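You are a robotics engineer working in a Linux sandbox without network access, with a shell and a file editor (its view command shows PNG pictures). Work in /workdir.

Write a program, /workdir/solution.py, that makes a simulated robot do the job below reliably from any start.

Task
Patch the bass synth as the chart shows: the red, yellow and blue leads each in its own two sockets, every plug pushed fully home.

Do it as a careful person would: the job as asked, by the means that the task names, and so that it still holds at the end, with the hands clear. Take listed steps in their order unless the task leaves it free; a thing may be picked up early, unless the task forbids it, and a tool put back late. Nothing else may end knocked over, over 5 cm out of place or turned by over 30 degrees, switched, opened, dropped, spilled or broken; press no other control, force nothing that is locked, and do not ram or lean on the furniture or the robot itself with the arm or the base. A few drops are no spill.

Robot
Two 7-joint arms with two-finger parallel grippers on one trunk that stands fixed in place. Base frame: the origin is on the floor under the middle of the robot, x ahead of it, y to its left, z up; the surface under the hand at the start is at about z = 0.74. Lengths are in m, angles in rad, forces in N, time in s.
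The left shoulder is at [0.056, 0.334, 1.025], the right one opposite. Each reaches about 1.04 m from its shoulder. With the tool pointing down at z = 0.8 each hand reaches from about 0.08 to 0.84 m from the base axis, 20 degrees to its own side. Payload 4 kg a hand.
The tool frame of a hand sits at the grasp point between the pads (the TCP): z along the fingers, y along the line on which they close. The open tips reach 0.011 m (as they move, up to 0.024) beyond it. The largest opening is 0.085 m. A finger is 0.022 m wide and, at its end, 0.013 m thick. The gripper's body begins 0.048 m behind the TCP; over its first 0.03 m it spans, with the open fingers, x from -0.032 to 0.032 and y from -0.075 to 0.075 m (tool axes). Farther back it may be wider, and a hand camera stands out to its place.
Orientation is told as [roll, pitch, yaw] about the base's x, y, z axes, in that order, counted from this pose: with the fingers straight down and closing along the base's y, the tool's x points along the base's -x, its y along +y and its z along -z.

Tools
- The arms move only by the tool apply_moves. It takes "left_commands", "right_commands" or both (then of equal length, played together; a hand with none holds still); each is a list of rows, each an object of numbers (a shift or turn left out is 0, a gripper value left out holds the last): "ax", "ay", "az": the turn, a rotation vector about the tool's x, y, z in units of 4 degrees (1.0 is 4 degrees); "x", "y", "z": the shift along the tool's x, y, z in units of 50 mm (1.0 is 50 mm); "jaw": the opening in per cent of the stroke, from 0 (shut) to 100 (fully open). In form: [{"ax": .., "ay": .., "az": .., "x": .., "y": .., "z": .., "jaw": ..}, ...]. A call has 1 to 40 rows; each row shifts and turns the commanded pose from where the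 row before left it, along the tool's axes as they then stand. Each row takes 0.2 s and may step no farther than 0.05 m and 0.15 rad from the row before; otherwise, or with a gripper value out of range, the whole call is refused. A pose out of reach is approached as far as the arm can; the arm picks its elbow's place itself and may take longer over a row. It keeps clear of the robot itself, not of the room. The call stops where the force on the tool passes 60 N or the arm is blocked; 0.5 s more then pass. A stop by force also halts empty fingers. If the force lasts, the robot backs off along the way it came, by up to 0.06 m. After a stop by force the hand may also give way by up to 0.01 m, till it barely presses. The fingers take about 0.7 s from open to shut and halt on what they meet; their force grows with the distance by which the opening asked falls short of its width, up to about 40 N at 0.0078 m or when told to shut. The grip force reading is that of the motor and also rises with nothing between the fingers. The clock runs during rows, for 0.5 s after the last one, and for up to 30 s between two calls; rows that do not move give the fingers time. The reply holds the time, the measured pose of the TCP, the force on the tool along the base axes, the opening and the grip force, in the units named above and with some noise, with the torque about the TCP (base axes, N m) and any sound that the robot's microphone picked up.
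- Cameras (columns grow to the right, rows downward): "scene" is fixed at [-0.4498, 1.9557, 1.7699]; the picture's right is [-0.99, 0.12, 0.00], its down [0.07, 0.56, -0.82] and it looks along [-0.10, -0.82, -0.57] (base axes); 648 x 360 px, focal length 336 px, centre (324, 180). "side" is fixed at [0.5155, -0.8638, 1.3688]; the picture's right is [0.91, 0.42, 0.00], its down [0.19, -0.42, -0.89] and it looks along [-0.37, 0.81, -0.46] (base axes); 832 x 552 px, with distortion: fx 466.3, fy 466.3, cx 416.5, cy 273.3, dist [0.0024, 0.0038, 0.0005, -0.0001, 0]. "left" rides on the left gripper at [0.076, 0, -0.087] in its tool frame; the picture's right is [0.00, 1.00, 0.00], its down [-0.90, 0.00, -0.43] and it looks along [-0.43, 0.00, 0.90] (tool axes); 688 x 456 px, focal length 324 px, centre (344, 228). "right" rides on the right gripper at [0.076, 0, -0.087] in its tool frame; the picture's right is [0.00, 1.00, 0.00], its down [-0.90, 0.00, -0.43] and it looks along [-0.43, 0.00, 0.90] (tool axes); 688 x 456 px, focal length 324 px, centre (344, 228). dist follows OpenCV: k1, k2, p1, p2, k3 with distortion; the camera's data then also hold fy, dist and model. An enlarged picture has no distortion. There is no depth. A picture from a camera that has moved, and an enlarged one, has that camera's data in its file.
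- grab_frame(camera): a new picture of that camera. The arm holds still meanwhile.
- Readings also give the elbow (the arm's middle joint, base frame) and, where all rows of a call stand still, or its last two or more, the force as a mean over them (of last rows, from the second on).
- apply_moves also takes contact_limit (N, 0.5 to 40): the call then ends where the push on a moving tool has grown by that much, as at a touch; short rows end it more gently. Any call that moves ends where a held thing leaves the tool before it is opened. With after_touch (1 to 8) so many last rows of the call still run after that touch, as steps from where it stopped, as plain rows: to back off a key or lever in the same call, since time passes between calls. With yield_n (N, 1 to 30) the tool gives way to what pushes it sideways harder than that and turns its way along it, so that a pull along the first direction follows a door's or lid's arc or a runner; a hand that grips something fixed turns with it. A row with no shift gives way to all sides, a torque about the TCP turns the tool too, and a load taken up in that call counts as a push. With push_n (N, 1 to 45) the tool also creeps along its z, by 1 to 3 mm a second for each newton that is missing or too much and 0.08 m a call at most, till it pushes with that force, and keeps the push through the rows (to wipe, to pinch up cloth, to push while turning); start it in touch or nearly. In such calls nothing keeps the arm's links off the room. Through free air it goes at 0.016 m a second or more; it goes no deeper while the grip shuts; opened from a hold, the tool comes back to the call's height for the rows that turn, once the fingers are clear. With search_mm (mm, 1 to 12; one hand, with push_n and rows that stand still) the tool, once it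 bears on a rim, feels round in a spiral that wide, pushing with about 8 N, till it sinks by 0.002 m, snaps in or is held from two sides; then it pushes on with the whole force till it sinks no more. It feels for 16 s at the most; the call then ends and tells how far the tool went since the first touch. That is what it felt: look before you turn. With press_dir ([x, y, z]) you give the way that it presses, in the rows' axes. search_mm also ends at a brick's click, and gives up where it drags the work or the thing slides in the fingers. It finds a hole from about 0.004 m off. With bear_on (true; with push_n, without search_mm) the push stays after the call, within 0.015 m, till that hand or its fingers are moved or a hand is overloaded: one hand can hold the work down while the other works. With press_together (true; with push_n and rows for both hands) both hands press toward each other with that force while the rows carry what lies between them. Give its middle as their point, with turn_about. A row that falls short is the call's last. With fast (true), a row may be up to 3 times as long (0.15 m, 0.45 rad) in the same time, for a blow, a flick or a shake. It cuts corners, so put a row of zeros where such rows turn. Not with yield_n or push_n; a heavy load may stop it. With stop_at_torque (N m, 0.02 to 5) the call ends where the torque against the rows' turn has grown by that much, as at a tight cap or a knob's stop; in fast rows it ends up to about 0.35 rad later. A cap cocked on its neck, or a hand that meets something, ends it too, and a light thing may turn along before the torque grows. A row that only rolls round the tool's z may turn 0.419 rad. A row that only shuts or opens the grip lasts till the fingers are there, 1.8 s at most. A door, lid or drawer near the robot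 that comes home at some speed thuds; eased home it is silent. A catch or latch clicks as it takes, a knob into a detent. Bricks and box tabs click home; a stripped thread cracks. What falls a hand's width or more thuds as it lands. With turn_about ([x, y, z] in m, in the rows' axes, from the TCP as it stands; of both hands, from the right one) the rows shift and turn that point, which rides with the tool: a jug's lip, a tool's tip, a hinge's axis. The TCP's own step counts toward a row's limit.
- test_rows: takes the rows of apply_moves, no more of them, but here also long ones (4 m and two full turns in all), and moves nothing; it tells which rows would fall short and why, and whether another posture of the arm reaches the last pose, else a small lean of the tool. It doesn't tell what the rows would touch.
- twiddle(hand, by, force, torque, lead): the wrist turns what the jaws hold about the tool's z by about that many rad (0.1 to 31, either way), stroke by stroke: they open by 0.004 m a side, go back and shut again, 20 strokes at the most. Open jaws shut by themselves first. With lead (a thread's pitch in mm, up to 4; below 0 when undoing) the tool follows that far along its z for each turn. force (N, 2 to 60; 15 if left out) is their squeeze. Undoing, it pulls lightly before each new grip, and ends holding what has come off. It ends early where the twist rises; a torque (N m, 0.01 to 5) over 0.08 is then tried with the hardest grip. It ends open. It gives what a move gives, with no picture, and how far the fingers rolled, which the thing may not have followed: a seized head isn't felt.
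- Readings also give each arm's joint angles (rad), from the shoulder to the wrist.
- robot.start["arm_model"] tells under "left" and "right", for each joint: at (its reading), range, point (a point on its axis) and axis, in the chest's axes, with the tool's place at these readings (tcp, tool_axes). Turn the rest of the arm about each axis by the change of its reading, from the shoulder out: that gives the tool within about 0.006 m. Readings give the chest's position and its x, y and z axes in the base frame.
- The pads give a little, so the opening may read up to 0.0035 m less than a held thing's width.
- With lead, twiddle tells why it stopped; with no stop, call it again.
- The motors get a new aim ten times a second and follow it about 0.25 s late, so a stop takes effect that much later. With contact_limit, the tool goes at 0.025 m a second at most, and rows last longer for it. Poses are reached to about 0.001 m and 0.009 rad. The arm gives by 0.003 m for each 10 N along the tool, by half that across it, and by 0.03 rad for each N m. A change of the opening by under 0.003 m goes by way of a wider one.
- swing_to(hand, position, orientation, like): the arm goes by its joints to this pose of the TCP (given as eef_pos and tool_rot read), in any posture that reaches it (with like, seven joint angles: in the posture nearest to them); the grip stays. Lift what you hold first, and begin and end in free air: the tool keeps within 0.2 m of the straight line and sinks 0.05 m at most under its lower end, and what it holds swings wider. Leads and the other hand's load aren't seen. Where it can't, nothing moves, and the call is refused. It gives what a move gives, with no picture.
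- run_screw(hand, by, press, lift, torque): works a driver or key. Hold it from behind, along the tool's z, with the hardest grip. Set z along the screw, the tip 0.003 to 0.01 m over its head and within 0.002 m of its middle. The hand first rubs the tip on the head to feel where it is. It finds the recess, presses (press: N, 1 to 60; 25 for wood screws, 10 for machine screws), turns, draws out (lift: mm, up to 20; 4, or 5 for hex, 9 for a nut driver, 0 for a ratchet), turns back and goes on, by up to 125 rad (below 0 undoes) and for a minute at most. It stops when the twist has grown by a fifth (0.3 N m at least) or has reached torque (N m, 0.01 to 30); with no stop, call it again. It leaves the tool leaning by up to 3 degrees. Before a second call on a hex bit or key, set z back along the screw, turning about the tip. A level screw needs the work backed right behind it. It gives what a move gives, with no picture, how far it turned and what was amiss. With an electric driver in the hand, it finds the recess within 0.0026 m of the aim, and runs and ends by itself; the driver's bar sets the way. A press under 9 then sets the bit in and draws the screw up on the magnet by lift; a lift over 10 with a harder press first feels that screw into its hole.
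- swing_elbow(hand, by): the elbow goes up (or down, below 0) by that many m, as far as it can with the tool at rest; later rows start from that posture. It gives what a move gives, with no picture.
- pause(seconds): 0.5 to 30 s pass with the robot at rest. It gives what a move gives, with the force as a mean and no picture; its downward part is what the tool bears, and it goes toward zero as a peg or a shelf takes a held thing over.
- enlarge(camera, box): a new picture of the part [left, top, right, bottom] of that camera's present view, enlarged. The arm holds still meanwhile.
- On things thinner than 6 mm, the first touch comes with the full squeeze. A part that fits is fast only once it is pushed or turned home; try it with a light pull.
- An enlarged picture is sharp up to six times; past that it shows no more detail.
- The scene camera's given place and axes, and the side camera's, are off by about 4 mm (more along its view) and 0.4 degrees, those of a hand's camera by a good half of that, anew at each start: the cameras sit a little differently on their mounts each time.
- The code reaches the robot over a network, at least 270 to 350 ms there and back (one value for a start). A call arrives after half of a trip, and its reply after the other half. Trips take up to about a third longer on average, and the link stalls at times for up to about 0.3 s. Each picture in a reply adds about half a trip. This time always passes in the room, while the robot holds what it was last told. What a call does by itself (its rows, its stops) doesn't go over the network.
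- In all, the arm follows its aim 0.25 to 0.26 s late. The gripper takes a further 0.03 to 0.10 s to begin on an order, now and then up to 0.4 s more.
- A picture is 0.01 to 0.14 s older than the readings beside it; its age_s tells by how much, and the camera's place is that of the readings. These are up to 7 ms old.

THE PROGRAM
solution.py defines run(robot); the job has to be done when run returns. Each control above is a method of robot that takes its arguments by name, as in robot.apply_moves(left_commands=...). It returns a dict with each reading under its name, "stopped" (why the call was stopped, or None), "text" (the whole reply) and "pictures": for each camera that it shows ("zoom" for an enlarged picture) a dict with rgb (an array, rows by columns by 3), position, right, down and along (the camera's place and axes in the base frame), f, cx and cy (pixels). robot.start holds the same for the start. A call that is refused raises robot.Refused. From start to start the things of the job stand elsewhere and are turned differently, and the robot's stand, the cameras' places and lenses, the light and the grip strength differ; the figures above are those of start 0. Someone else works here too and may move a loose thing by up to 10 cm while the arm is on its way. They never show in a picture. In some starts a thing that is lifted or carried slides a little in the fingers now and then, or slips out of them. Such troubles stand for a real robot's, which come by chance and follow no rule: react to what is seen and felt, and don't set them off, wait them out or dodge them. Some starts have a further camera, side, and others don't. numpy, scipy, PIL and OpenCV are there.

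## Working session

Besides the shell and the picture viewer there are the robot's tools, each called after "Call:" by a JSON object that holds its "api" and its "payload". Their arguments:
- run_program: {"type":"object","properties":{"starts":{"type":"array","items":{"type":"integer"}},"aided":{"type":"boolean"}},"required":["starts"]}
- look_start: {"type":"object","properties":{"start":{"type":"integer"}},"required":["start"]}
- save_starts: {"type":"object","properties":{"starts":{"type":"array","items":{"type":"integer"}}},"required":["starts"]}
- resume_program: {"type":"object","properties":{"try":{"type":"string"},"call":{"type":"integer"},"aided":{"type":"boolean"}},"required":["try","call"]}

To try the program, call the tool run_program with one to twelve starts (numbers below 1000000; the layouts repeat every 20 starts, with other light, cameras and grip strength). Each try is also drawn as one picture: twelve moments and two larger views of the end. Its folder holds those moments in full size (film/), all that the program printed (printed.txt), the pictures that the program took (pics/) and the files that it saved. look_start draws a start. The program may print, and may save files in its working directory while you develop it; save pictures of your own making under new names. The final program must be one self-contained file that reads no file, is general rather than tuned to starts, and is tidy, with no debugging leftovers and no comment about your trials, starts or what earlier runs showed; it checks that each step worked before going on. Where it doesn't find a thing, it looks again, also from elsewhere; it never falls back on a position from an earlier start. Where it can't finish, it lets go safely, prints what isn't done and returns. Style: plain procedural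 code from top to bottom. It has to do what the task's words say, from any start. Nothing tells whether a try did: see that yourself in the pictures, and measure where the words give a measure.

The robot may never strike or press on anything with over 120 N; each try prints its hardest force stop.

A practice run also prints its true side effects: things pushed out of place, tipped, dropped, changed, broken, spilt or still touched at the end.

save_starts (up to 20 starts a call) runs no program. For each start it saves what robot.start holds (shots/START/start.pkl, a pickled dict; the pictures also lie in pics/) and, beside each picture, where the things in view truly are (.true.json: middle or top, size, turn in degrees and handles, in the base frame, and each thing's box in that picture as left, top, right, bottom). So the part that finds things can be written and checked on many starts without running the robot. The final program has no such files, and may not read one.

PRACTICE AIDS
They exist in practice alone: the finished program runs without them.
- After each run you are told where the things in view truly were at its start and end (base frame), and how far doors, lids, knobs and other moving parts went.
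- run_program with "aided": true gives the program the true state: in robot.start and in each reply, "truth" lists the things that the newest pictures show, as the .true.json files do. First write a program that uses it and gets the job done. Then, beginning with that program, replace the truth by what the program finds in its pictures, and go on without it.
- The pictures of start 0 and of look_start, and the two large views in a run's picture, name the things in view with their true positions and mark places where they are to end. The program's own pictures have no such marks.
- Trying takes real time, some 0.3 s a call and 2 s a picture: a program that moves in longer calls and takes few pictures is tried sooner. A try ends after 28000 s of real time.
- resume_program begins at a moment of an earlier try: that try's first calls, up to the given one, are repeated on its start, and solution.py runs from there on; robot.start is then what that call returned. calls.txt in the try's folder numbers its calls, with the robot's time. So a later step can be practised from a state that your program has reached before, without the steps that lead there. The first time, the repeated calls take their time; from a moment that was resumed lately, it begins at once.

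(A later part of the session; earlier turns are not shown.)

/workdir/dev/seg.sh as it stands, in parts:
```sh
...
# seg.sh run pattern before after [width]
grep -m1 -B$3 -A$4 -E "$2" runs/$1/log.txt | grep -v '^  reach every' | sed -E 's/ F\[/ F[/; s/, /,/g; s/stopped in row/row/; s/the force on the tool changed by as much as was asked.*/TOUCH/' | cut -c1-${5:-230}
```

View /workdir/runs/016_start12/film.png

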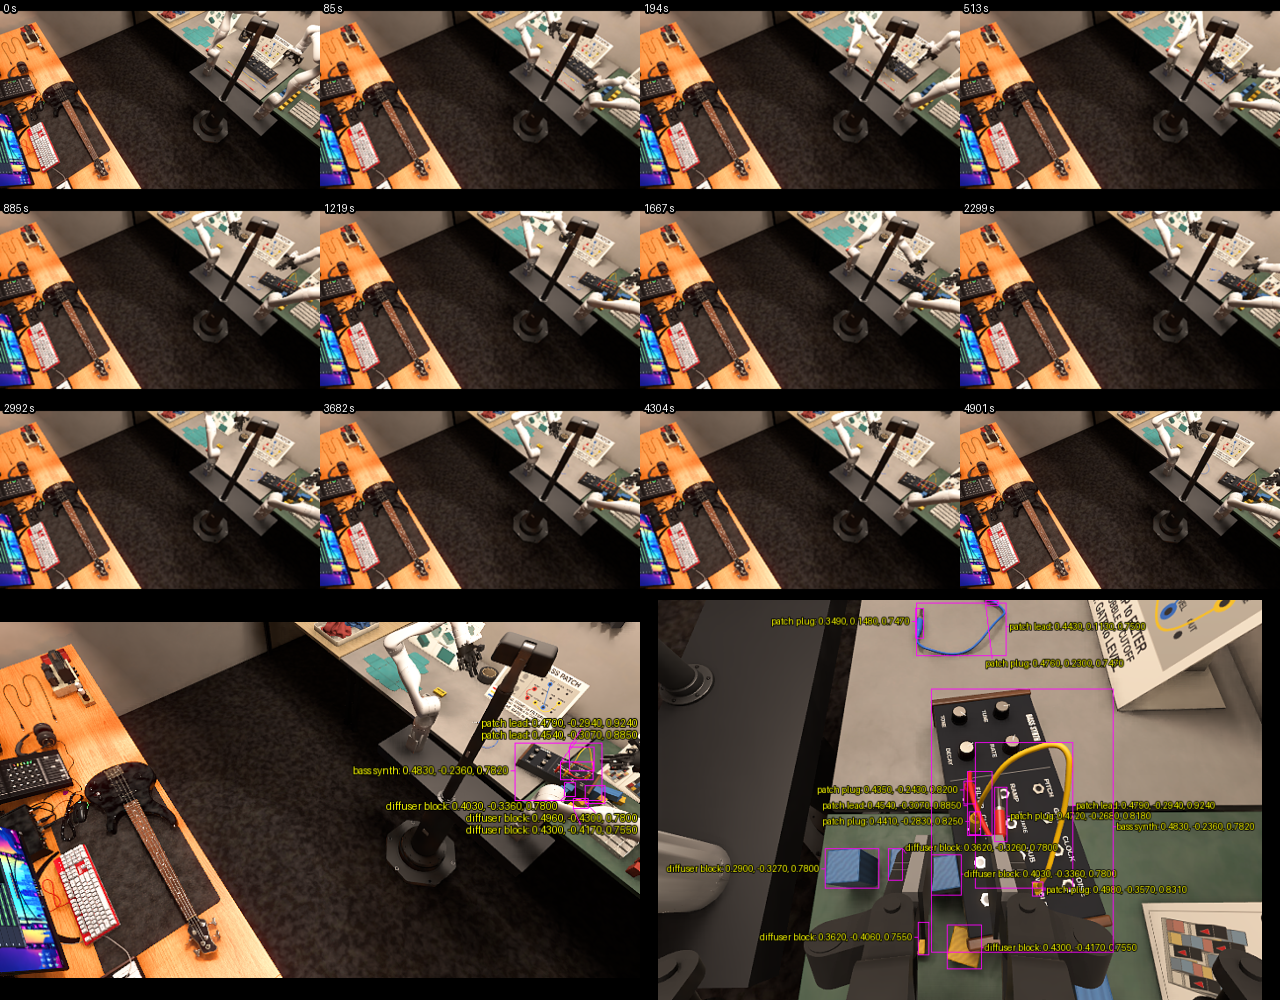

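```bash
cd /workdir && sed -n 28,180p runs/016_start12/log.txt | grep -v '^  reach every' | sed -E 's/, /,/g; s/stopped in row/row/; s/the force on the tool changed by as much as was asked.*/TOUCH/' | cut -c1-260
```

```text
== step #21 t=59 blue held () unfit () seated () doubtful ()
[v009 left easiest_plug]
[v010 right easiest_plug]
plugs blue ((1.000,[[0.3937,-0.1566,0.7464],[-0.0313,-0.9979,-0.0563]]),(0.980,[[0.4055,0.1712,0.7464],[0.0345,0.9959,0.0837]]),(1.000,[[0.4047,0.1724,0.7464],[0.0262,0.996,-0.0858]]),(0.970,[[0.3919,-0.1556,0.7464],[-0.033,-0.9945,0.0995]])) options ((2.540,l
~67.3 #24 set_jaw<take<next_step R [0.4229,-0.3615,1.0393] F[-0.1,0.1,0.0] o0.0241 q[-1.2,1.4,-2.0,1.6,0.6,1.5,0.9] e1.12 
~70.5 #26 glide<sight_plug<take R [0.4388,-0.3016,0.8434] F[0.4,-0.6,-0.2] o0.0241 q[-1.2,1.6,-1.7,2.0,1.0,1.2,0.8] e1.04 
[v011 right sight_plug]
~73.0 #28 glide<sight_plug<take R [0.3386,-0.3008,0.841] F[-1.0,-0.7,0.0] o0.0241 q[-1.3,1.5,-1.7,2.3,1.0,1.1,0.7] e1.04 
[v012 right sight_plug]
 FIT sight 0.995 [[0.3925,-0.1551,0.747],[-0.0384,-0.9991,0.0179]] d [-1.2,1.5,0.6] deg 4.268 TRUE err [-1.0,-0.1,0.3] tilt 88.977 90
~76.1 #31 glide<close_on<take R [0.391,-0.2286,0.857] F[-0.5,-0.3,-0.3] o0.0241 q[-1.0,1.4,-1.7,2.2,1.1,1.0,0.4] e1.11 
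~77.7 #32 glide<close_on<take R [0.3901,-0.1898,0.7999] F[0.6,0.5,-0.4] o0.0241 q[-0.9,1.5,-1.5,2.2,1.3,0.9,0.3] e1.08 
[v013 right close_on]
 FIT last look 1.000 [[0.3921,-0.1548,0.7467],[-0.0384,-0.9988,0.03]] d [-0.4,0.3,-0.3] deg 0.696 TRUE err [-1.4,0.2,0.1] tilt 88.281 90
~79.5 #34 glide<close_on<take R [0.391,-0.1851,0.7904] F[0.0,0.6,-0.2] o0.0241 q[-0.9,1.5,-1.5,2.2,1.4,0.9,0.2] e1.07 
~81.6 #35 shift<close_on<take R [0.392,-0.1742,0.7739] F[-0.1,0.5,0.7] o0.0241 q[-0.9,1.5,-1.5,2.2,1.5,0.9,0.2] e1.06 
~84.0 #36 shift<close_on<take R [0.3915,-0.1673,0.7662] F[-0.1,0.1,0.0] o0.0241 q[-0.8,1.5,-1.4,2.3,1.5,0.8,0.1] e1.06 STOP row 7 (right hand): TOUCH
~85.0 #37 shift<close_on<take R [0.3922,-0.168,0.7662] F[0.0,0.5,0.1] o0.0241 q[-0.8,1.5,-1.4,2.2,1.5,0.8,0.2] e1.06 
  short [-0.0525,-0.6137,0.1249]
~86.2 #38 set_jaw<close_on<take R [0.392,-0.1679,0.7665] F[-0.8,-0.4,1.3] o0.0131 q[-0.8,1.5,-1.4,2.2,1.5,0.8,0.2] e1.06 
== step #38 t=86 blue held (right) unfit () seated () doubtful ()
~89.9 #39 glide<rise<hand_over R [0.3915,-0.1672,0.95] F[-0.6,0.1,-0.1] o0.0131 q[-0.9,1.2,-1.9,2.1,1.0,1.1,0.3] e1.18 
~94.9 #40 glide<hand_over<next_step R [0.3701,-0.1311,1.1754] F[0.5,0.9,-0.6] o0.0131 q[-0.8,0.9,-2.2,1.6,0.6,1.4,0.3] e1.29 
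~102.4 #42 set_jaw<take<hand_over L [0.4191,0.3611,1.037] F[0.4,0.3,0.3] o0.0243 q[-1.1,1.6,-2.4,1.7,0.8,1.8,0.6] e1.02 
~106.1 #44 glide<sight_plug<take L [0.3699,0.1356,0.9089] F[0.6,0.2,0.5] o0.0243 q[-0.9,1.8,-2.0,2.3,1.3,1.1,0.2] e0.92 
[v014 left sight_plug]
~108.6 #46 sight_plug<take<hand_over L [0.3703,0.1356,0.909] F[-0.2,-0.8,-0.2] o0.0243 q[-1.0,1.6,-1.7,2.3,1.1,0.8,0.5] e1.03 
~110.4 #47 glide<sight_plug<take L [0.469,0.1332,0.9077] F[0.3,0.5,0.8] o0.0243 q[-0.9,1.6,-1.8,1.9,1.0,0.9,0.7] e1.01 
[v015 left sight_plug]
 FIT sight 0.998 [[0.3745,-0.0234,0.8856],[-0.0509,-0.0103,-0.9987]] d [4.7,9.5,21.6] deg 2.977 TRUE err [-0.2,-0.6,1.6] tilt 2.977 3
~123.2 #50 glide<close_on<take L [0.3794,0.0848,0.9549] F[-0.2,0.2,0.1] o0.0243 q[-0.9,1.4,-1.8,2.2,1.0,0.7,0.3] e1.09 
~125.0 #51 glide<close_on<take L [0.3746,0.0277,0.9197] F[-0.1,-0.2,0.8] o0.0243 q[-0.7,1.4,-1.6,2.2,1.2,0.5,0.2] e1.11 
[v016 left close_on]
 FIT last look 1.000 [[0.3744,-0.0235,0.8848],[-0.05,-0.0149,-0.9986]] d [-0.1,-0.1,-0.8] deg 0.270 TRUE err [-0.3,-0.7,0.9] tilt 2.991 3
~126.8 #53 glide<close_on<take L [0.3758,0.0172,0.9113] F[-0.3,-0.4,0.3] o0.0243 q[-0.7,1.4,-1.5,2.2,1.3,0.4,0.1] e1.12 
~128.8 #54 shift<close_on<take L [0.3756,0.0009,0.8991] F[-1.1,-0.2,0.0] o0.0243 q[-0.6,1.3,-1.4,2.2,1.4,0.3,-0.0] e1.14 
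~130.7 #55 shift<close_on<take L [0.3744,-0.0078,0.8964] F[0.1,0.5,0.4] o0.0243 q[-0.6,1.3,-1.4,2.2,1.5,0.3,-0.1] e1.14 
  short [-0.7152,-0.5557,-0.0484]
~131.9 #56 set_jaw<close_on<take L [0.3747,-0.0076,0.8965] F[0.4,0.0,0.7] o0.0133 q[-0.6,1.3,-1.4,2.2,1.5,0.3,-0.1] e1.14 
== step #56 t=132 blue held (right,left) unfit () seated () doubtful ()
~135.5 #57 glide<side_by_side<next_step R [0.3705,-0.1048,0.9532] F[0.6,0.4,0.5] o0.0131 q[-0.9,1.5,-1.8,2.2,1.1,0.7,0.3] e1.07 L [0.3704,0.1059,0.9522] F[0.5,0.5,-0.3] o0.0133 q[-0.9,1.4,-1.8,2.2,1.0,0.7,0.4] e1.09 
[v017 left measure_grip]
 FIT grip 0.947 [[0.3703,0.09,0.9404],[-0.0027,-0.0075,-1.0]] d [0.0,-0.3,-0.1] deg 0.201 TRUE err [0.3,-0.1,0.4] tilt 0.457 0 theta 56.579 slid -1.509 g 18.925 y 0.021
~140.3 #59 glide<give_up_grip<next_step L [0.3689,0.1306,1.1099] F[0.9,-0.5,-1.8] o0.0133 q[-0.6,0.7,-1.9,1.6,0.6,1.6,0.3] e1.35 R [0.37,-0.0212,0.8698] F[-0.7,0.3,0.7] o0.0131 q[-0.7,1.5,-1.5,2.3,1.6,0.5,-0.1] e1.07 
~141.5 #60 set_jaw<let_go<give_up_grip R [0.3701,-0.0216,0.8704] F[0.8,0.4,-0.8] o0.0242 q[-0.7,1.5,-1.5,2.3,1.6,0.5,-0.1] e1.07 
~144.3 #61 shift<let_go<give_up_grip R [0.37,-0.0544,0.8915] F[-0.1,0.3,0.4] o0.0242 q[-0.8,1.5,-1.6,2.3,1.4,0.5,0.1] e1.07 
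~146.1 #62 glide<give_up_grip<next_step R [0.3703,-0.1375,0.9474] F[0.2,0.4,0.5] o0.0242 q[-1.0,1.5,-1.8,2.2,1.0,0.8,0.4] e1.06 
== step #62 t=146 blue held (left) unfit () seated () doubtful ()
~147.3 #63 glide<hand_over<next_step L [0.3695,0.1298,1.1112] F[-0.4,0.0,-0.4] o0.0133 q[-0.6,0.7,-1.9,1.6,0.6,1.6,0.3] e1.35 
~154.2 #65 set_jaw<take<hand_over R [0.37,-0.1374,0.9471] F[-0.1,0.7,-0.6] o0.0242 q[-1.0,1.5,-1.8,2.2,1.0,0.8,0.4] e1.06 
~156.1 #67 glide<sight_plug<take R [0.3696,-0.1249,0.9075] F[-0.4,0.5,0.1] o0.0242 q[-1.0,1.6,-1.7,2.3,1.1,0.7,0.4] e1.03 
[v018 right sight_plug]
~158.5 #69 glide<sight_plug<take R [0.4702,-0.1262,0.9097] F[-0.3,-0.5,0.4] o0.0242 q[-0.9,1.6,-1.8,1.9,1.0,0.9,0.6] e1.01 
[v019 right sight_plug]
 FIT sight 0.733 [[0.3672,0.0484,0.8482],[0.0061,0.0801,-0.9968]] d [-2.4,6.0,-16.8] deg 4.609 TRUE err [1.2,-3.6,5.2] tilt 4.609 3
~161.8 #72 glide<close_on<take R [0.384,-0.0631,0.9087] F[-0.3,0.9,0.3] o0.0242 q[-0.8,1.7,-1.7,2.1,1.1,0.8,0.6] e0.99 
~163.9 #73 close_on<take<hand_over R [0.3845,-0.0633,0.9089] F[-0.2,0.9,-0.3] o0.0242 q[-0.8,1.4,-1.5,2.1,0.6,0.5,1.0] e1.11 
~165.5 #74 glide<close_on<take R [0.376,-0.0035,0.8788] F[-0.6,-0.3,0.3] o0.0242 q[-0.6,1.4,-1.3,2.1,0.7,0.3,1.0] e1.11 
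[v020 right close_on]
 FIT last look 1.000 [[0.3641,0.0527,0.8448],[0.0332,-0.0112,-0.9994]] d [-3.0,4.3,-3.4] deg 5.460 TRUE err [-0.4,-0.5,1.8] tilt 2.010 3
~169.0 #77 glide<sight_plug<take R [0.4441,-0.1111,0.8809] F[0.3,0.1,-0.4] o0.0242 q[-0.8,1.5,-1.5,1.9,0.6,0.8,1.2] e1.05 
[v021 right sight_plug]
~171.4 #79 glide<sight_plug<take R [0.3486,-0.1272,0.878] F[0.7,0.1,-0.2] o0.0242 q[-1.0,1.5,-1.4,2.2,0.7,0.6,1.1] e1.08 
[v022 right sight_plug]
 FIT sight 0.960 [[0.3638,0.0552,0.8419],[0.0247,0.034,-0.9991]] d [-3.4,6.8,-6.2] deg 2.855 TRUE err [-0.9,3.6,-1.1] tilt 2.405 3
~174.5 #82 glide<close_on<take R [0.3789,-0.0533,0.9093] F[0.1,0.7,-0.2] o0.0242 q[-0.7,1.3,-1.4,2.1,0.6,0.5,1.0] e1.14 
~176.1 #83 glide<close_on<take R [0.3713,0.004,0.8722] F[0.6,0.4,0.0] o0.0242 q[-0.6,1.3,-1.3,2.1,0.7,0.2,0.9] e1.14 
[v023 right close_on]
 FIT last look 1.000 [[0.3634,0.0535,0.8419],[0.0363,-0.0274,-0.999]] d [-0.4,-1.7,0.0] deg 3.579 TRUE err [-1.1,1.1,-1.0] tilt 2.607 3
~178.0 #85 glide<close_on<take R [0.3694,0.0148,0.8666] F[-0.8,0.7,-0.5] o0.0242 q[-0.5,1.3,-1.3,2.1,0.7,0.2,0.9] e1.15 
~180.0 #86 shift<close_on<take R [0.3682,0.0309,0.8575] F[-0.7,-0.7,1.0] o0.0242 q[-0.5,1.3,-1.2,2.1,0.7,0.2,0.9] e1.14 
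~182.0 #87 shift<close_on<take R [0.3654,0.0394,0.8517] F[0.5,0.5,0.5] o0.0242 q[-0.4,1.3,-1.2,2.1,0.7,0.1,0.9] e1.14 
  short [-0.1302,0.1829,-0.3801]
~183.2 #88 set_jaw<close_on<take R [0.3659,0.0396,0.8518] F[0.2,0.0,0.2] o0.0128 q[-0.4,1.3,-1.2,2.1,0.7,0.1,0.9] e1.14 
== step #88 t=183 blue held (left,right) unfit () seated () doubtful ()
~184.7 #89 glide<rise<side_by_side R [0.3656,0.0393,0.8794] F[0.0,-0.2,0.2] o0.0128 q[-0.4,1.3,-1.3,2.1,0.7,0.2,0.9] e1.16 
~188.6 #90 glide<side_by_side<next_step L [0.3705,0.1062,0.9519] F[0.4,0.6,0.4] o0.0125 q[-0.9,1.4,-1.8,2.2,1.0,0.7,0.4] e1.09 R [0.3685,-0.1063,0.9516] F[0.8,0.1,-0.7] o0.0128 q[-1.0,1.2,-1.5,2.2,0.5,0.4,0.9] e1.20 
[v024 left measure_grip]
 FIT grip 0.969 [[0.3709,0.0891,0.9397],[0.0011,0.1863,-0.9825]] d [0.3,-1.2,-0.4] deg 11.165 TRUE err [-0.1,-0.4,-0.1] tilt 10.735 11 theta 67.744 slid -1.051 g 20.581 y -0.251
[v025 right measure_grip]
 FIT grip 0.913 [[0.3679,-0.0939,0.9427],[0.0036,-0.0639,-0.9979]] d [-0.7,-1.4,1.4] deg 0.306 TRUE err [-1.0,0.3,0.7] tilt 3.670 4 theta 60.672 slid -0.806 g 14.847 y -0.647
~194.0 #93 glide<give_up_grip<next_step R [0.3701,-0.1296,1.1059] F[0.5,0.5,-0.7] o0.0128 q[-0.8,0.5,-1.7,1.6,0.3,1.4,0.6] e1.40 L [0.3694,0.0194,0.8697] F[-0.4,0.5,-0.4] o0.0125 q[-0.6,1.3,-1.4,2.3,1.6,0.3,-0.1] e1.12 
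~195.2 #94 set_jaw<let_go<give_up_grip L [0.3699,0.0194,0.8697] F[0.0,-0.5,-0.3] o0.0236 q[-0.6,1.3,-1.4,2.3,1.6,0.3,-0.1] e1.13 
~197.7 #95 shift<let_go<give_up_grip L [0.3702,0.0532,0.8916] F[-0.1,-1.2,-0.6] o0.0236 q[-0.8,1.4,-1.5,2.3,1.3,0.4,0.2] e1.11 
~199.5 #96 glide<give_up_grip<next_step L [0.3689,0.1373,0.9474] F[-0.2,-0.1,-0.4] o0.0236 q[-1.0,1.5,-1.8,2.2,0.9,0.8,0.5] e1.07 
== step #96 t=200 blue held (right) unfit () seated () doubtful ()
~200.7 #97 glide<hand_over<next_step R [0.3704,-0.1295,1.1067] F[0.3,0.1,-1.0] o0.0128 q[-0.8,0.5,-1.7,1.6,0.3,1.4,0.6] e1.40 
~207.6 #99 set_jaw<take<hand_over L [0.3691,0.1368,0.9473] F[0.2,-0.1,-0.1] o0.0236 q[-1.0,1.5,-1.8,2.2,0.9,0.8,0.5] e1.07 
~209.5 #101 glide<sight_plug<take L [0.3694,0.1268,0.9091] F[0.4,-0.4,0.1] o0.0236 q[-1.0,1.5,-1.7,2.3,1.1,0.7,0.5] e1.06 
[v026 left sight_plug]
~211.9 #103 glide<sight_plug<take L [0.4711,0.1264,0.9096] F[-0.6,0.1,0.1] o0.0236 q[-0.9,1.6,-1.7,1.9,1.0,0.9,0.7] e1.03 
[v027 left sight_plug]
 FIT sight 0.977 [[0.3766,-0.0422,0.8693],[-0.0242,-0.4835,-0.875]] d [7.3,-1.2,3.7] deg 28.956 TRUE err [0.3,-1.5,0.9] tilt 28.956 28
  reach left hand would fall short: row 1,2 (row 1: the arm would meet the other arm; short by 0.08 m and 0.436 rad; no clear posture reaches the last pose from here; it does with the tool turned by [-0.052,
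  reach left hand would fall short: row 1,2 (row 1: the arm would meet the other arm; short by 0.071 m and 0.384 rad; another posture of the arm reaches the last pose)
  reach left hand would fall short: row 1,2 (row 1: the arm would meet the other arm; short by 0.088 m and 0.471 rad; no clear posture reaches the last pose from here; it does with the tool turned by [-0.035
  reach left hand would fall short: row 1,2 (row 1: the arm would meet the other arm; short by 0.086 m and 0.471 rad; no clear posture reaches the last pose from here; it does with the tool turned by [0.262,
~237.6 #110 glide<close_on<take L [0.3163,-0.0802,0.9773] F[0.3,0.1,-0.1] o0.0236 q[0.8,0.8,-1.0,1.4,1.1,1.8,0.2] e1.31 
~239.2 #111 glide<close_on<take L [0.3487,-0.059,0.9173] F[0.2,-0.1,0.1] o0.0236 q[0.7,0.9,-1.0,1.6,1.1,1.6,0.1] e1.30 
[v028 left close_on]
 FIT last look 0.587 [[0.3771,-0.0411,0.8645],[-0.0361,-0.4614,-0.8865]] d [0.5,1.2,-4.8] deg 1.584 TRUE err [-2.4,-4.1,-2.0] tilt 27.568 26
  reach left hand would fall short: row 1,2 (row 1: the arm would meet the other arm; short by 0.008 m and 0.035 rad; no clear posture reaches the last pose from here; it does with the tool turned by [-0.052
~242.9 #115 glide<sight_plug<take L [0.3334,-0.0568,1.0379] F[-0.2,-0.3,-0.1] o0.0236 q[0.8,0.7,-0.9,1.3,0.9,1.8,0.3] e1.34 
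[v029 left sight_plug]
~244.9 #117 glide<sight_plug<take L [0.343,-0.0762,1.0311] F[-6.1,20.4,0.9] o0.0236 q[0.8,0.7,-0.9,1.2,0.9,1.8,0.3] e1.34 
~245.9 #118 glide<sight_plug<take L [0.343,-0.077,1.031] F[-5.4,20.3,0.9] o0.0236 q[0.8,0.7,-0.9,1.2,0.9,1.8,0.3] e1.34 
SETBACK blue a pose was not reached
~251.9 #119 glide<go_home<recover L [0.4142,0.3576,1.0639] F[0.0,0.7,-0.5] o0.0236 q[-0.2,0.3,0.5,1.7,-0.7,1.7,2.4] e1.42 
~253.1 #120 glide<go_home<recover L [0.4182,0.3617,1.0388] F[0.3,0.3,-0.1] o0.0236 q[-0.3,0.4,0.4,1.7,-0.7,1.7,2.5] e1.41 
~260.1 #121 go_home<recover<patch L [0.4198,0.3609,1.0384] F[-0.3,-0.2,0.2] o0.0236 q[-1.3,1.3,-1.9,1.7,0.5,1.5,1.0] e1.15 
[v030 right <genexpr>]
== step #122 t=260 blue held (right) unfit () seated () doubtful ()
~262.1 #123 glide<hand_over<next_step R [0.3704,-0.1301,1.1067] F[0.2,0.7,0.2] o0.0128 q[-0.8,0.5,-1.7,1.6,0.3,1.4,0.6] e1.40 
~268.9 #125 set_jaw<take<hand_over L [0.4198,0.3608,1.0383] F[0.5,0.7,0.3] o0.0236 q[-1.3,1.3,-1.9,1.7,0.5,1.5,1.0] e1.15 
~272.6 #127 glide<sight_plug<take L [0.4698,0.1257,0.9115] F[-0.1,0.1,0.3] o0.0236 q[-0.9,1.5,-1.6,1.9,0.8,0.8,0.8] e1.07 
[v031 left sight_plug]
~275.2 #129 glide<sight_plug<take L [0.369,0.1258,0.9098] F[-0.2,0.1,-0.2] o0.0236 q[-1.0,1.4,-1.6,2.3,0.9,0.5,0.6] e1.10 
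[v032 left sight_plug]
 FIT sight 0.967 [[0.374,-0.0487,0.8672],[-0.0049,-0.4879,-0.8729]] d [4.7,-7.0,1.6] deg 29.204 TRUE err [-0.0,-1.0,0.9] tilt 29.204 29
  reach left hand would fall short: row 1,2 (row 1: the arm would meet the other arm; short by 0.07 m and 0.419 rad; no clear posture reaches the last pose from here; it does with the tool turned by [-0.052,
~303.4 #133 glide<close_on<take L [0.3257,-0.0949,0.9795] F[-2.0,1.7,-1.7] o0.0236 q[0.9,0.8,-0.9,1.2,1.0,1.8,0.2] e1.31 
~305.1 #134 glide<close_on<take L [0.3531,-0.068,0.9169] F[-0.8,0.0,-0.5] o0.0236 q[0.8,0.9,-0.9,1.4,1.0,1.6,0.1] e1.30 
[v033 left close_on]
 FIT last look 0.095 [[0.3755,-0.0467,0.8699],[-0.0161,-0.4926,-0.8701]] d [1.4,1.9,2.7] deg 0.715 TRUE err [8.3,41.9,3.6] tilt 29.527 39
  reach left hand would fall short: row 2 (row 2: the arm would meet the other arm; short by 0.099 m and 0.0 rad; no clear posture reaches the last pose from here; it does with the tool turned by [-0.052,-0.
~308.4 #138 glide<sight_plug<take L [0.3552,-0.1296,0.9933] F[-4.5,10.1,-26.1] o0.0236 q[0.9,0.9,-0.8,1.0,1.0,1.8,0.3] e1.29 
[v034 left sight_plug]
~310.1 #140 glide<sight_plug<take L [0.3545,-0.1276,0.9943] F[-5.2,8.2,-27.4] o0.0236 q[0.9,0.9,-0.8,1.0,1.0,1.8,0.3] e1.29 
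~311.1 #141 glide<sight_plug<take L [0.3546,-0.1276,0.9943] F[-3.9,7.4,-27.3] o0.0236 q[0.9,0.9,-0.8,1.0,1.0,1.8,0.3] e1.29 
SETBACK blue a pose was not reached
~312.1 #142 glide<go_home<recover L [0.3546,-0.1276,0.9942] F[-4.6,8.3,-26.4] o0.0236 q[0.9,0.9,-0.8,1.0,1.0,1.8,0.3] e1.29 
~313.1 #143 glide<go_home<recover L [0.3546,-0.1276,0.9941] F[-4.5,7.4,-27.3] o0.0236 q[0.9,0.9,-0.8,1.0,1.0,1.8,0.3] e1.29 
SETBACK blue it found no way there; nothing moved
~314.5 #144 glide<go_home<recover L [0.3546,-0.1276,0.9941] F[-4.9,7.7,-27.3] o0.0236 q[0.9,0.9,-0.8,1.0,1.0,1.8,0.3] e1.29 
~315.6 #145 glide<go_home<recover L [0.3546,-0.1276,0.9941] F[-5.5,8.9,-27.0] o0.0236 q[0.9,0.9,-0.8,1.0,1.0,1.8,0.3] e1.29 
SETBACK blue it found no way there; nothing moved
~316.9 #146 glide<go_home<recover L [0.3546,-0.1276,0.9941] F[-5.4,7.3,-26.1] o0.0236 q[0.9,0.9,-0.8,1.0,1.0,1.8,0.3] e1.29 
~317.9 #147 glide<go_home<recover L [0.3546,-0.1276,0.9941] F[-3.5,7.7,-27.2] o0.0236 q[0.9,0.9,-0.8,1.0,1.0,1.8,0.3] e1.29 
SETBACK blue it found no way there; nothing moved
```

```bash
cd /workdir && sed -n '224,240p;430,640p' runs/016_start12/log.txt | grep -v '^  reach every\|^  push\|push_home' | sed -E 's/, /,/g; s/stopped in row/row/; s/the force on the tool changed by as much as was asked.*/TOUCH/; s/ q\[[^]]*\]//g' | cut -c1-200 | head -150
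```

```text
~353.7 #177 glide<go_home<recover L [0.3548,-0.1275,0.9942] F[-4.2,7.8,-26.7] o0.0236 e1.29 
SETBACK blue it found no way there; nothing moved
~355.0 #178 glide<go_home<recover L [0.3548,-0.1275,0.9942] F[-3.8,7.6,-26.1] o0.0236 e1.29 
~356.1 #179 glide<go_home<recover L [0.3548,-0.1275,0.9942] F[-4.4,8.2,-26.1] o0.0236 e1.29 
~364.3 #180 go_home<recover<patch L [0.4196,0.3616,1.0388] F[0.8,-0.1,0.3] o0.0236 e1.15 
[v035 right <genexpr>]
~368.7 #182 glide<side_by_side<put_down R [0.3701,-0.1067,0.9532] F[-0.1,0.2,-0.8] o0.0128 e1.20 
~375.7 #183 glide<put_down<patch R [0.3498,-0.1293,0.8199] F[-0.1,-0.9,-0.5] o0.0128 e1.31 
~378.7 #184 shift<put_down<patch R [0.35,-0.1289,0.768] F[0.7,-0.8,1.9] o0.0128 e1.28 
~380.0 #185 set_jaw<let_go<put_down R [0.35,-0.1287,0.7686] F[-0.2,0.2,0.2] o0.0235 e1.28 
~382.6 #186 shift<let_go<put_down R [0.3504,-0.11,0.8027] F[-0.6,-0.1,0.8] o0.0235 e1.30 
~385.2 #187 glide<go_home<put_down R [0.3503,-0.0917,0.98] F[-0.1,-0.3,-0.3] o0.0235 e1.37 
~389.1 #188 glide<go_home<put_down R [0.422,-0.3609,1.0383] F[0.0,-1.0,-0.2] o0.0235 e1.35 
~392.4 #189 go_home<put_down<patch R [0.4212,-0.3619,1.0373] F[0.2,0.3,-0.3] o0.0235 e1.15 
== step #189 t=392 yellow held () unfit () seated () doubtful ()
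[v036 left easiest_plug]
[v037 right easiest_plug]
== step #329 t=615 red held (right,left) unfit () seated (9,7) doubtful ()
~618.4 #330 glide<side_by_side<next_step R [0.3696,-0.1065,0.9513] F[0.5,0.0,-0.4] o0.0131 e1.21 L [0.37,0.105,0.9528] F[-0.9,0.7,0.2] o0.0129 e1.12 
[v065 right measure_grip]
 FIT grip 0.877 [[0.3686,-0.087,0.9388],[-0.001,-0.0182,-0.9998]] d [-0.9,0.4,1.0] deg 0.722 TRUE err [-1.4,-0.2,0.8] tilt 1.043 1 theta 58.166 slid 0.073 g 23.260 y -0.952
[v066 left measure_grip]
 FIT grip 0.953 [[0.3704,0.0881,0.9433],[0.0074,0.0117,-0.9999]] d [0.4,-0.2,0.5] deg 0.440 TRUE err [0.5,0.3,1.3] tilt 0.796 1 theta 57.855 slid 1.370 g 20.062 y -0.387
way in left FILTER 75.000
~624.0 #334 glide<plug_in_first<next_step L [0.4764,0.0357,0.9198] F[0.3,0.1,-0.1] o0.0129 e1.24 R [0.4582,-0.1377,0.9333] F[-1.4,0.6,-0.5] o0.0131 e1.15 
way in left FILTER 75.000
~625.7 #336 glide<plug_in<plug_in_first L [0.4767,0.0342,0.9196] F[-0.5,-0.2,-0.2] o0.0129 e1.24 
~627.3 #337 glide<find_opening<plug_in L [0.4758,0.0343,0.8946] F[-0.1,-0.1,0.0] o0.0129 e1.27 
[v067 left look_at_socket]
  synth [0.7,0.2,0.7,3.7] (0,1,2,4,5,6,8)
 FIT grip 0.987 [[0.4803,0.018,0.8852],[0.002,0.0047,-1.0]] d [-0.3,0.0,-0.1] deg 0.195 TRUE err [0.3,0.0,1.2] tilt 0.290 0 theta 58.040 slid 1.209 g 19.978 y -0.043
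~630.2 #339 glide<find_opening<plug_in L [0.4783,0.0349,0.8684] F[0.3,0.8,0.0] o0.0129 e1.25 
[v068 left look_at_socket]
  synth [0.608,0.5991,0.138,0.3557] (0,1,2,4,5,6)
 FIT grip 0.971 [[0.4833,0.0193,0.8582],[-0.0077,0.0011,-1.0]] d [0.6,0.8,-0.8] deg 0.251 TRUE err [0.2,0.4,1.2] tilt 0.448 0 theta 58.227 slid 0.023 g 19.227 y -0.827
~632.6 #341 glide<settle<find_opening L [0.4769,0.0341,0.8658] F[0.3,0.2,-1.0] o0.0129 e1.25 
~633.9 #342 glide<settle<find_opening L [0.4777,0.035,0.8676] F[0.5,-0.2,-0.6] o0.0129 e1.26 
~635.1 #343 glide<settle<find_opening L [0.477,0.0344,0.8661] F[-0.8,0.0,-0.1] o0.0129 e1.25 
  tip-hole [-0.5,-0.3,4.8]
~637.9 #344 shift<find_opening<plug_in L [0.4773,0.0349,0.8493] F[1.6,2.8,3.3] o0.0129 e1.24 
  probe depth 12.038 [1.6,2.8,3.3]
~653.8 #357 set_jaw<let_go<finish_plug L [0.4782,0.0347,0.8315] F[0.2,-1.6,0.5] o0.0237 e1.23 
~656.5 #358 shift<let_go<finish_plug L [0.469,0.0674,0.8523] F[0.5,-0.2,-0.3] o0.0237 e1.23 
[v069 left finish_plug]
 FIT seated FILTER 1.000 [[0.4818,0.0179,0.821],[-0.0068,0.0014,-1.0]] d [0.1,0.0,0.1] deg 0.397 TRUE err [-0.3,-0.1,1.0] tilt 0.397 0
~659.9 #360 glide<go_home<finish_plug L [0.4601,0.1012,0.9809] F[-0.1,-0.1,-0.3] o0.0237 e1.16 
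~662.7 #361 glide<go_home<finish_plug L [0.4198,0.3592,1.0384] F[-0.2,0.0,0.1] o0.0237 e1.11 
== step #361 t=663 red held (right) unfit () seated (9,7,8) doubtful ()
way in right RAMP 110.000
~666.3 #363 glide<plug_in<next_step R [0.5332,-0.006,0.9198] F[-3.9,-6.0,-5.4] o0.0131 e1.09 
~667.6 #364 glide<plug_in<next_step R [0.5364,-0.0034,0.9213] F[-5.6,-8.6,-8.6] o0.0131 e1.09 
~669.0 #365 glide<find_opening<plug_in R [0.5387,0.0024,0.9047] F[-0.3,-2.6,-0.4] o0.0131 e1.08 
~670.2 #366 glide<find_opening<plug_in R [0.5359,-0.0015,0.8995] F[0.8,-0.5,0.5] o0.0131 e1.08 
[v070 right look_at_socket]
  synth None (4)
SETBACK red the sockets are not where they were
[v071 right <genexpr>]
[v072 left <genexpr>]
== step #369 t=670 red held (right) unfit () seated (9,7,8) doubtful ()
way in right RAMP 110.000
~675.6 #371 glide<plug_in<next_step R [0.5342,-0.0053,0.9167] F[-2.0,-5.8,-8.6] o0.0131 e1.10 
~676.9 #372 glide<plug_in<next_step R [0.5359,-0.0016,0.9225] F[-2.7,-4.8,-9.4] o0.0131 e1.10 
~678.5 #373 glide<find_opening<plug_in R [0.538,0.0006,0.9063] F[-0.6,-0.1,0.0] o0.0131 e1.08 
~679.7 #374 glide<find_opening<plug_in R [0.5359,-0.0013,0.8975] F[0.3,0.3,-1.0] o0.0131 e1.08 
[v073 right look_at_socket]
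  synth None ()
SETBACK red the sockets are not where they were
[v074 right <genexpr>]
[v075 left <genexpr>]
[v076 left lookouts]
~689.0 #379 glide<lookouts<<genexpr> L [0.462,0.1781,1.0244] F[0.5,-0.1,0.4] o0.0237 e1.20 
[v077 left lookouts]
synth [0.5371,0.0261,0.7991,-0.0574] [7.8,9.9,-0.2,0.1]
~693.3 #381 glide<go_home<find_synth L [0.4197,0.3604,1.0387] F[-0.2,-0.4,-0.3] o0.0237 e1.11 
== step #381 t=693 red held (right) unfit () seated (9,7,8) doubtful ()
way in right RAMP 110.000
~695.2 #383 glide<plug_in<next_step R [0.5418,0.0062,0.9176] F[-3.3,-3.9,-9.0] o0.0131 e1.09 
~696.5 #384 glide<plug_in<next_step R [0.5444,0.0067,0.922] F[-2.7,-5.2,-11.5] o0.0131 e1.09 
~697.9 #385 glide<find_opening<plug_in R [0.5453,0.0107,0.906] F[-0.8,-0.4,-1.3] o0.0131 e1.07 
~699.1 #386 glide<find_opening<plug_in R [0.5424,0.0077,0.8986] F[0.2,-0.7,-0.3] o0.0131 e1.08 
[v078 right look_at_socket]
  synth None ()
SETBACK red the sockets are not where they were
~702.7 #388 shift<put_down<recover R [0.5423,0.0075,0.8608] F[-0.2,0.4,0.9] o0.0131 e1.06 STOP row 10 (right hand): TOUCH
~703.9 #389 set_jaw<let_go<put_down R [0.5423,0.0074,0.8607] F[-0.4,-1.2,0.4] o0.024 e1.06 
~706.5 #390 shift<let_go<put_down R [0.555,-0.0233,0.881] F[-0.6,-0.3,0.3] o0.024 e1.07 
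~708.5 #391 glide<go_home<put_down R [0.5665,-0.057,0.9729] F[1.1,-1.6,-16.1] o0.0236 e1.12 
~709.7 #392 glide<go_home<put_down R [0.5667,-0.0536,0.9835] F[-0.1,-1.0,-16.6] o0.0236 e1.12 
~713.1 #393 glide<go_home<put_down R [0.4217,-0.3631,1.0355] F[-0.6,1.0,0.6] o0.024 e1.21 
[v079 right <genexpr>]
[v080 left <genexpr>]
[v081 right lookouts]
~721.8 #397 glide<lookouts<<genexpr> R [0.4643,-0.1789,1.0239] F[-0.6,0.1,-0.8] o0.024 e1.30 
[v082 right lookouts]
~726.1 #399 glide<lookouts<<genexpr> R [0.3453,-0.1596,1.0628] F[0.2,-0.4,0.4] o0.024 e1.36 
[v083 right lookouts]
~731.3 #401 glide<lookouts<<genexpr> R [0.4963,-0.3901,1.0688] F[-0.1,0.9,0.2] o0.024 e1.31 
[v084 right lookouts]
synth [0.4829,-0.2354,0.8088,0.1567] [-54.2,-261.5,9.6,214.0]
~735.2 #403 glide<go_home<find_synth R [0.4199,-0.3624,1.0377] F[0.3,-0.2,-0.2] o0.024 e1.22 
== step #403 t=735 red held () unfit () seated (9,7,8) doubtful ()
[v085 right <genexpr>]
[v086 left <genexpr>]
[v087 right lookouts]
~743.5 #407 glide<lookouts<<genexpr> R [0.4653,-0.1769,1.0218] F[-0.3,0.6,-0.3] o0.024 e1.31 
[v088 right lookouts]
~747.7 #409 glide<lookouts<<genexpr> R [0.3458,-0.1589,1.0644] F[-0.2,0.9,0.2] o0.024 e1.36 
[v089 right lookouts]
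~753.0 #411 glide<lookouts<<genexpr> R [0.4944,-0.3932,1.067] F[0.4,-0.5,-0.7] o0.024 e1.31 
[v090 right lookouts]
~756.9 #413 glide<go_home<lookouts R [0.4205,-0.3612,1.0383] F[0.6,-0.2,0.6] o0.024 e1.22 
[v091 left lookouts]
~761.3 #415 glide<lookouts<<genexpr> L [0.4634,0.177,1.0247] F[0.1,0.9,-0.2] o0.0237 e1.20 
[v092 left lookouts]
~765.6 #417 glide<lookouts<<genexpr> L [0.3427,0.1591,1.0668] F[0.1,0.1,-0.3] o0.0237 e1.27 
[v093 left lookouts]
~770.9 #419 glide<lookouts<<genexpr> L [0.4937,0.3908,1.0695] F[0.7,0.8,-0.1] o0.0237 e1.22 
[v094 left lookouts]
~774.5 #421 glide<go_home<lookouts L [0.4208,0.3596,1.0379] F[0.4,0.0,0.3] o0.0237 e1.11 
~775.6 #422 set_jaw<visit<unplug L [0.421,0.3596,1.0383] F[-0.4,0.3,0.4] o0.0237 e1.11 
way in left FILTER 75.000
~781.9 #424 glide<visit<unplug L [0.4074,-0.1375,0.9004] F[-0.4,-0.1,-0.2] o0.0237 e1.35 
~783.5 #425 glide<visit<unplug L [0.4216,-0.1864,0.8677] F[0.4,-1.7,0.1] o0.0237 e1.32 
[v095 left visit]
 FIT seated FILTER 0.495 [[0.4369,-0.2427,0.8361],[0.0076,-0.0225,-0.9997]] d [0.3,0.1,14.8] deg 1.364 TRUE err [-0.0,-1.0,-0.9] tilt 1.364 5
SETBACK red there is no plug in FILTER
~786.5 #427 glide<go_home<recover L [0.415,-0.1537,0.9818] F[0.3,-0.7,-0.8] o0.0237 e1.38 
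~791.2 #428 glide<go_home<recover L [0.42,0.3617,1.0377] F[-0.3,0.0,-0.5] o0.0237 e1.11 
[v096 right <genexpr>]
[v097 left <genexpr>]
[v098 right lookouts]
~799.8 #432 glide<lookouts<<genexpr> R [0.463,-0.1769,1.0233] F[0.6,0.0,0.4] o0.024 e1.30 
[v099 right lookouts]
~804.2 #434 glide<lookouts<<genexpr> R [0.347,-0.1594,1.0637] F[-0.3,0.3,-0.2] o0.024 e1.36 
[v100 right lookouts]
~809.6 #436 glide<lookouts<<genexpr> R [0.4962,-0.3912,1.0678] F[0.0,-0.4,1.1] o0.024 e1.31 
[v101 right lookouts]
~813.6 #438 glide<go_home<lookouts R [0.4221,-0.3608,1.0385] F[0.2,-0.3,0.4] o0.024 e1.22 
[v102 left lookouts]
~818.2 #440 glide<lookouts<<genexpr> L [0.4623,0.1763,1.0232] F[-0.9,-0.5,-0.1] o0.0237 e1.20 
[v103 left lookouts]
~822.5 #442 glide<lookouts<<genexpr> L [0.3445,0.1594,1.0659] F[0.9,0.7,0.6] o0.0237 e1.27 
[v104 left lookouts]
~827.6 #444 glide<lookouts<<genexpr> L [0.4941,0.3889,1.0676] F[0.0,-0.7,-0.7] o0.0237 e1.22 
[v105 left lookouts]
~831.3 #446 glide<go_home<lookouts L [0.4202,0.362,1.0407] F[0.1,0.3,1.1] o0.0237 e1.12 
== step #446 t=831 red held () unfit () seated (9,7) doubtful ()
[v106 left easiest_plug]
[v107 right easiest_plug]
plugs red ((0.890,[[0.4407,-0.218,0.8045],[0.1998,0.9791,0.0383]]),(0.780,[[0.4635,-0.2449,0.8044],[-0.2836,0.8404,-0.4619]]),(0.790,[[0.4825,-0.2759,0.8045],[-0.2842,0.9588,-0.0006]]),(0.740,[[0.4873
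```

```bash
cd /workdir && cat dev/v2p.py dev/mont.py; python dev/v2p.py runs/016_start12 26 27 31 32 2>&1 | tail -3
```

```text
import sys,pickle,cv2
for f in sys.argv[1:]:
    d=pickle.load(open(f,'rb')); open('/tmp/'+f.split('/')[-1][:-4]+'.png','wb').write(d['png'].tobytes())
import sys
from PIL import Image, ImageDraw
out=sys.argv[1]; cols=int(sys.argv[2]); sc=float(sys.argv[3]); fs=sys.argv[4:]
w,h=int(688*sc),int(456*sc)
W=Image.new('RGB',(w*cols,h*((len(fs)+cols-1)//cols)))
for j,f in enumerate(fs):
    rot=f.endswith('@'); f=f.rstrip('@')
    im=Image.open(f).convert('RGB')
    if rot: im=im.rotate(180)
    k=min(w/im.width,h/im.height); im=im.resize((int(im.width*k),int(im.height*k)),Image.LANCZOS)
    ImageDraw.Draw(im).text((3,3),'/'.join(f.split('/')[-3:])[-40:],fill=(0,255,0))
    W.paste(im,((j%cols)*w,(j//cols)*h))
W.save(out)
    d=pickle.load(open(f,'rb')); open('/tmp/'+f.split('/')[-1][:-4]+'.png','wb').write(d['png'].tobytes())
                  ~~~~^^^^^^^^
IsADirectoryError: [Errno 21] Is a directory: 'runs/016_start12'
```

```bash
cd /workdir && r=runs/016_start12; python dev/v2p.py $r/v026.pkl $r/v027.pkl $r/v030.pkl $r/v031.pkl $r/v070.pkl $r/v073.pkl && python dev/mont.py /tmp/m.png 3 0.7 /tmp/v026.png@ /tmp/v027.png@ /tmp/v030.png /tmp/v031.png@ /tmp/v070.png@ /tmp/v073.png@; ls $r/film $r/pics | head -30
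```

```text
runs/016_start12/film:
00_0s.png
01_85s.png
02_194s.png
03_513s.png
04_885s.png
05_1219s.png
06_1667s.png
07_2299s.png
08_2992s.png
09_3682s.png
10_4304s.png
11_4901s.png

runs/016_start12/pics:
000_left.json
000_left.png
000_right.json
000_right.png
000_scene.json
000_scene.png
000_side.json
000_side.png
006_right.json
006_right.png
009_zoom.json
009_zoom.png
011_zoom.json
011_zoom.png
014_zoom.json
```

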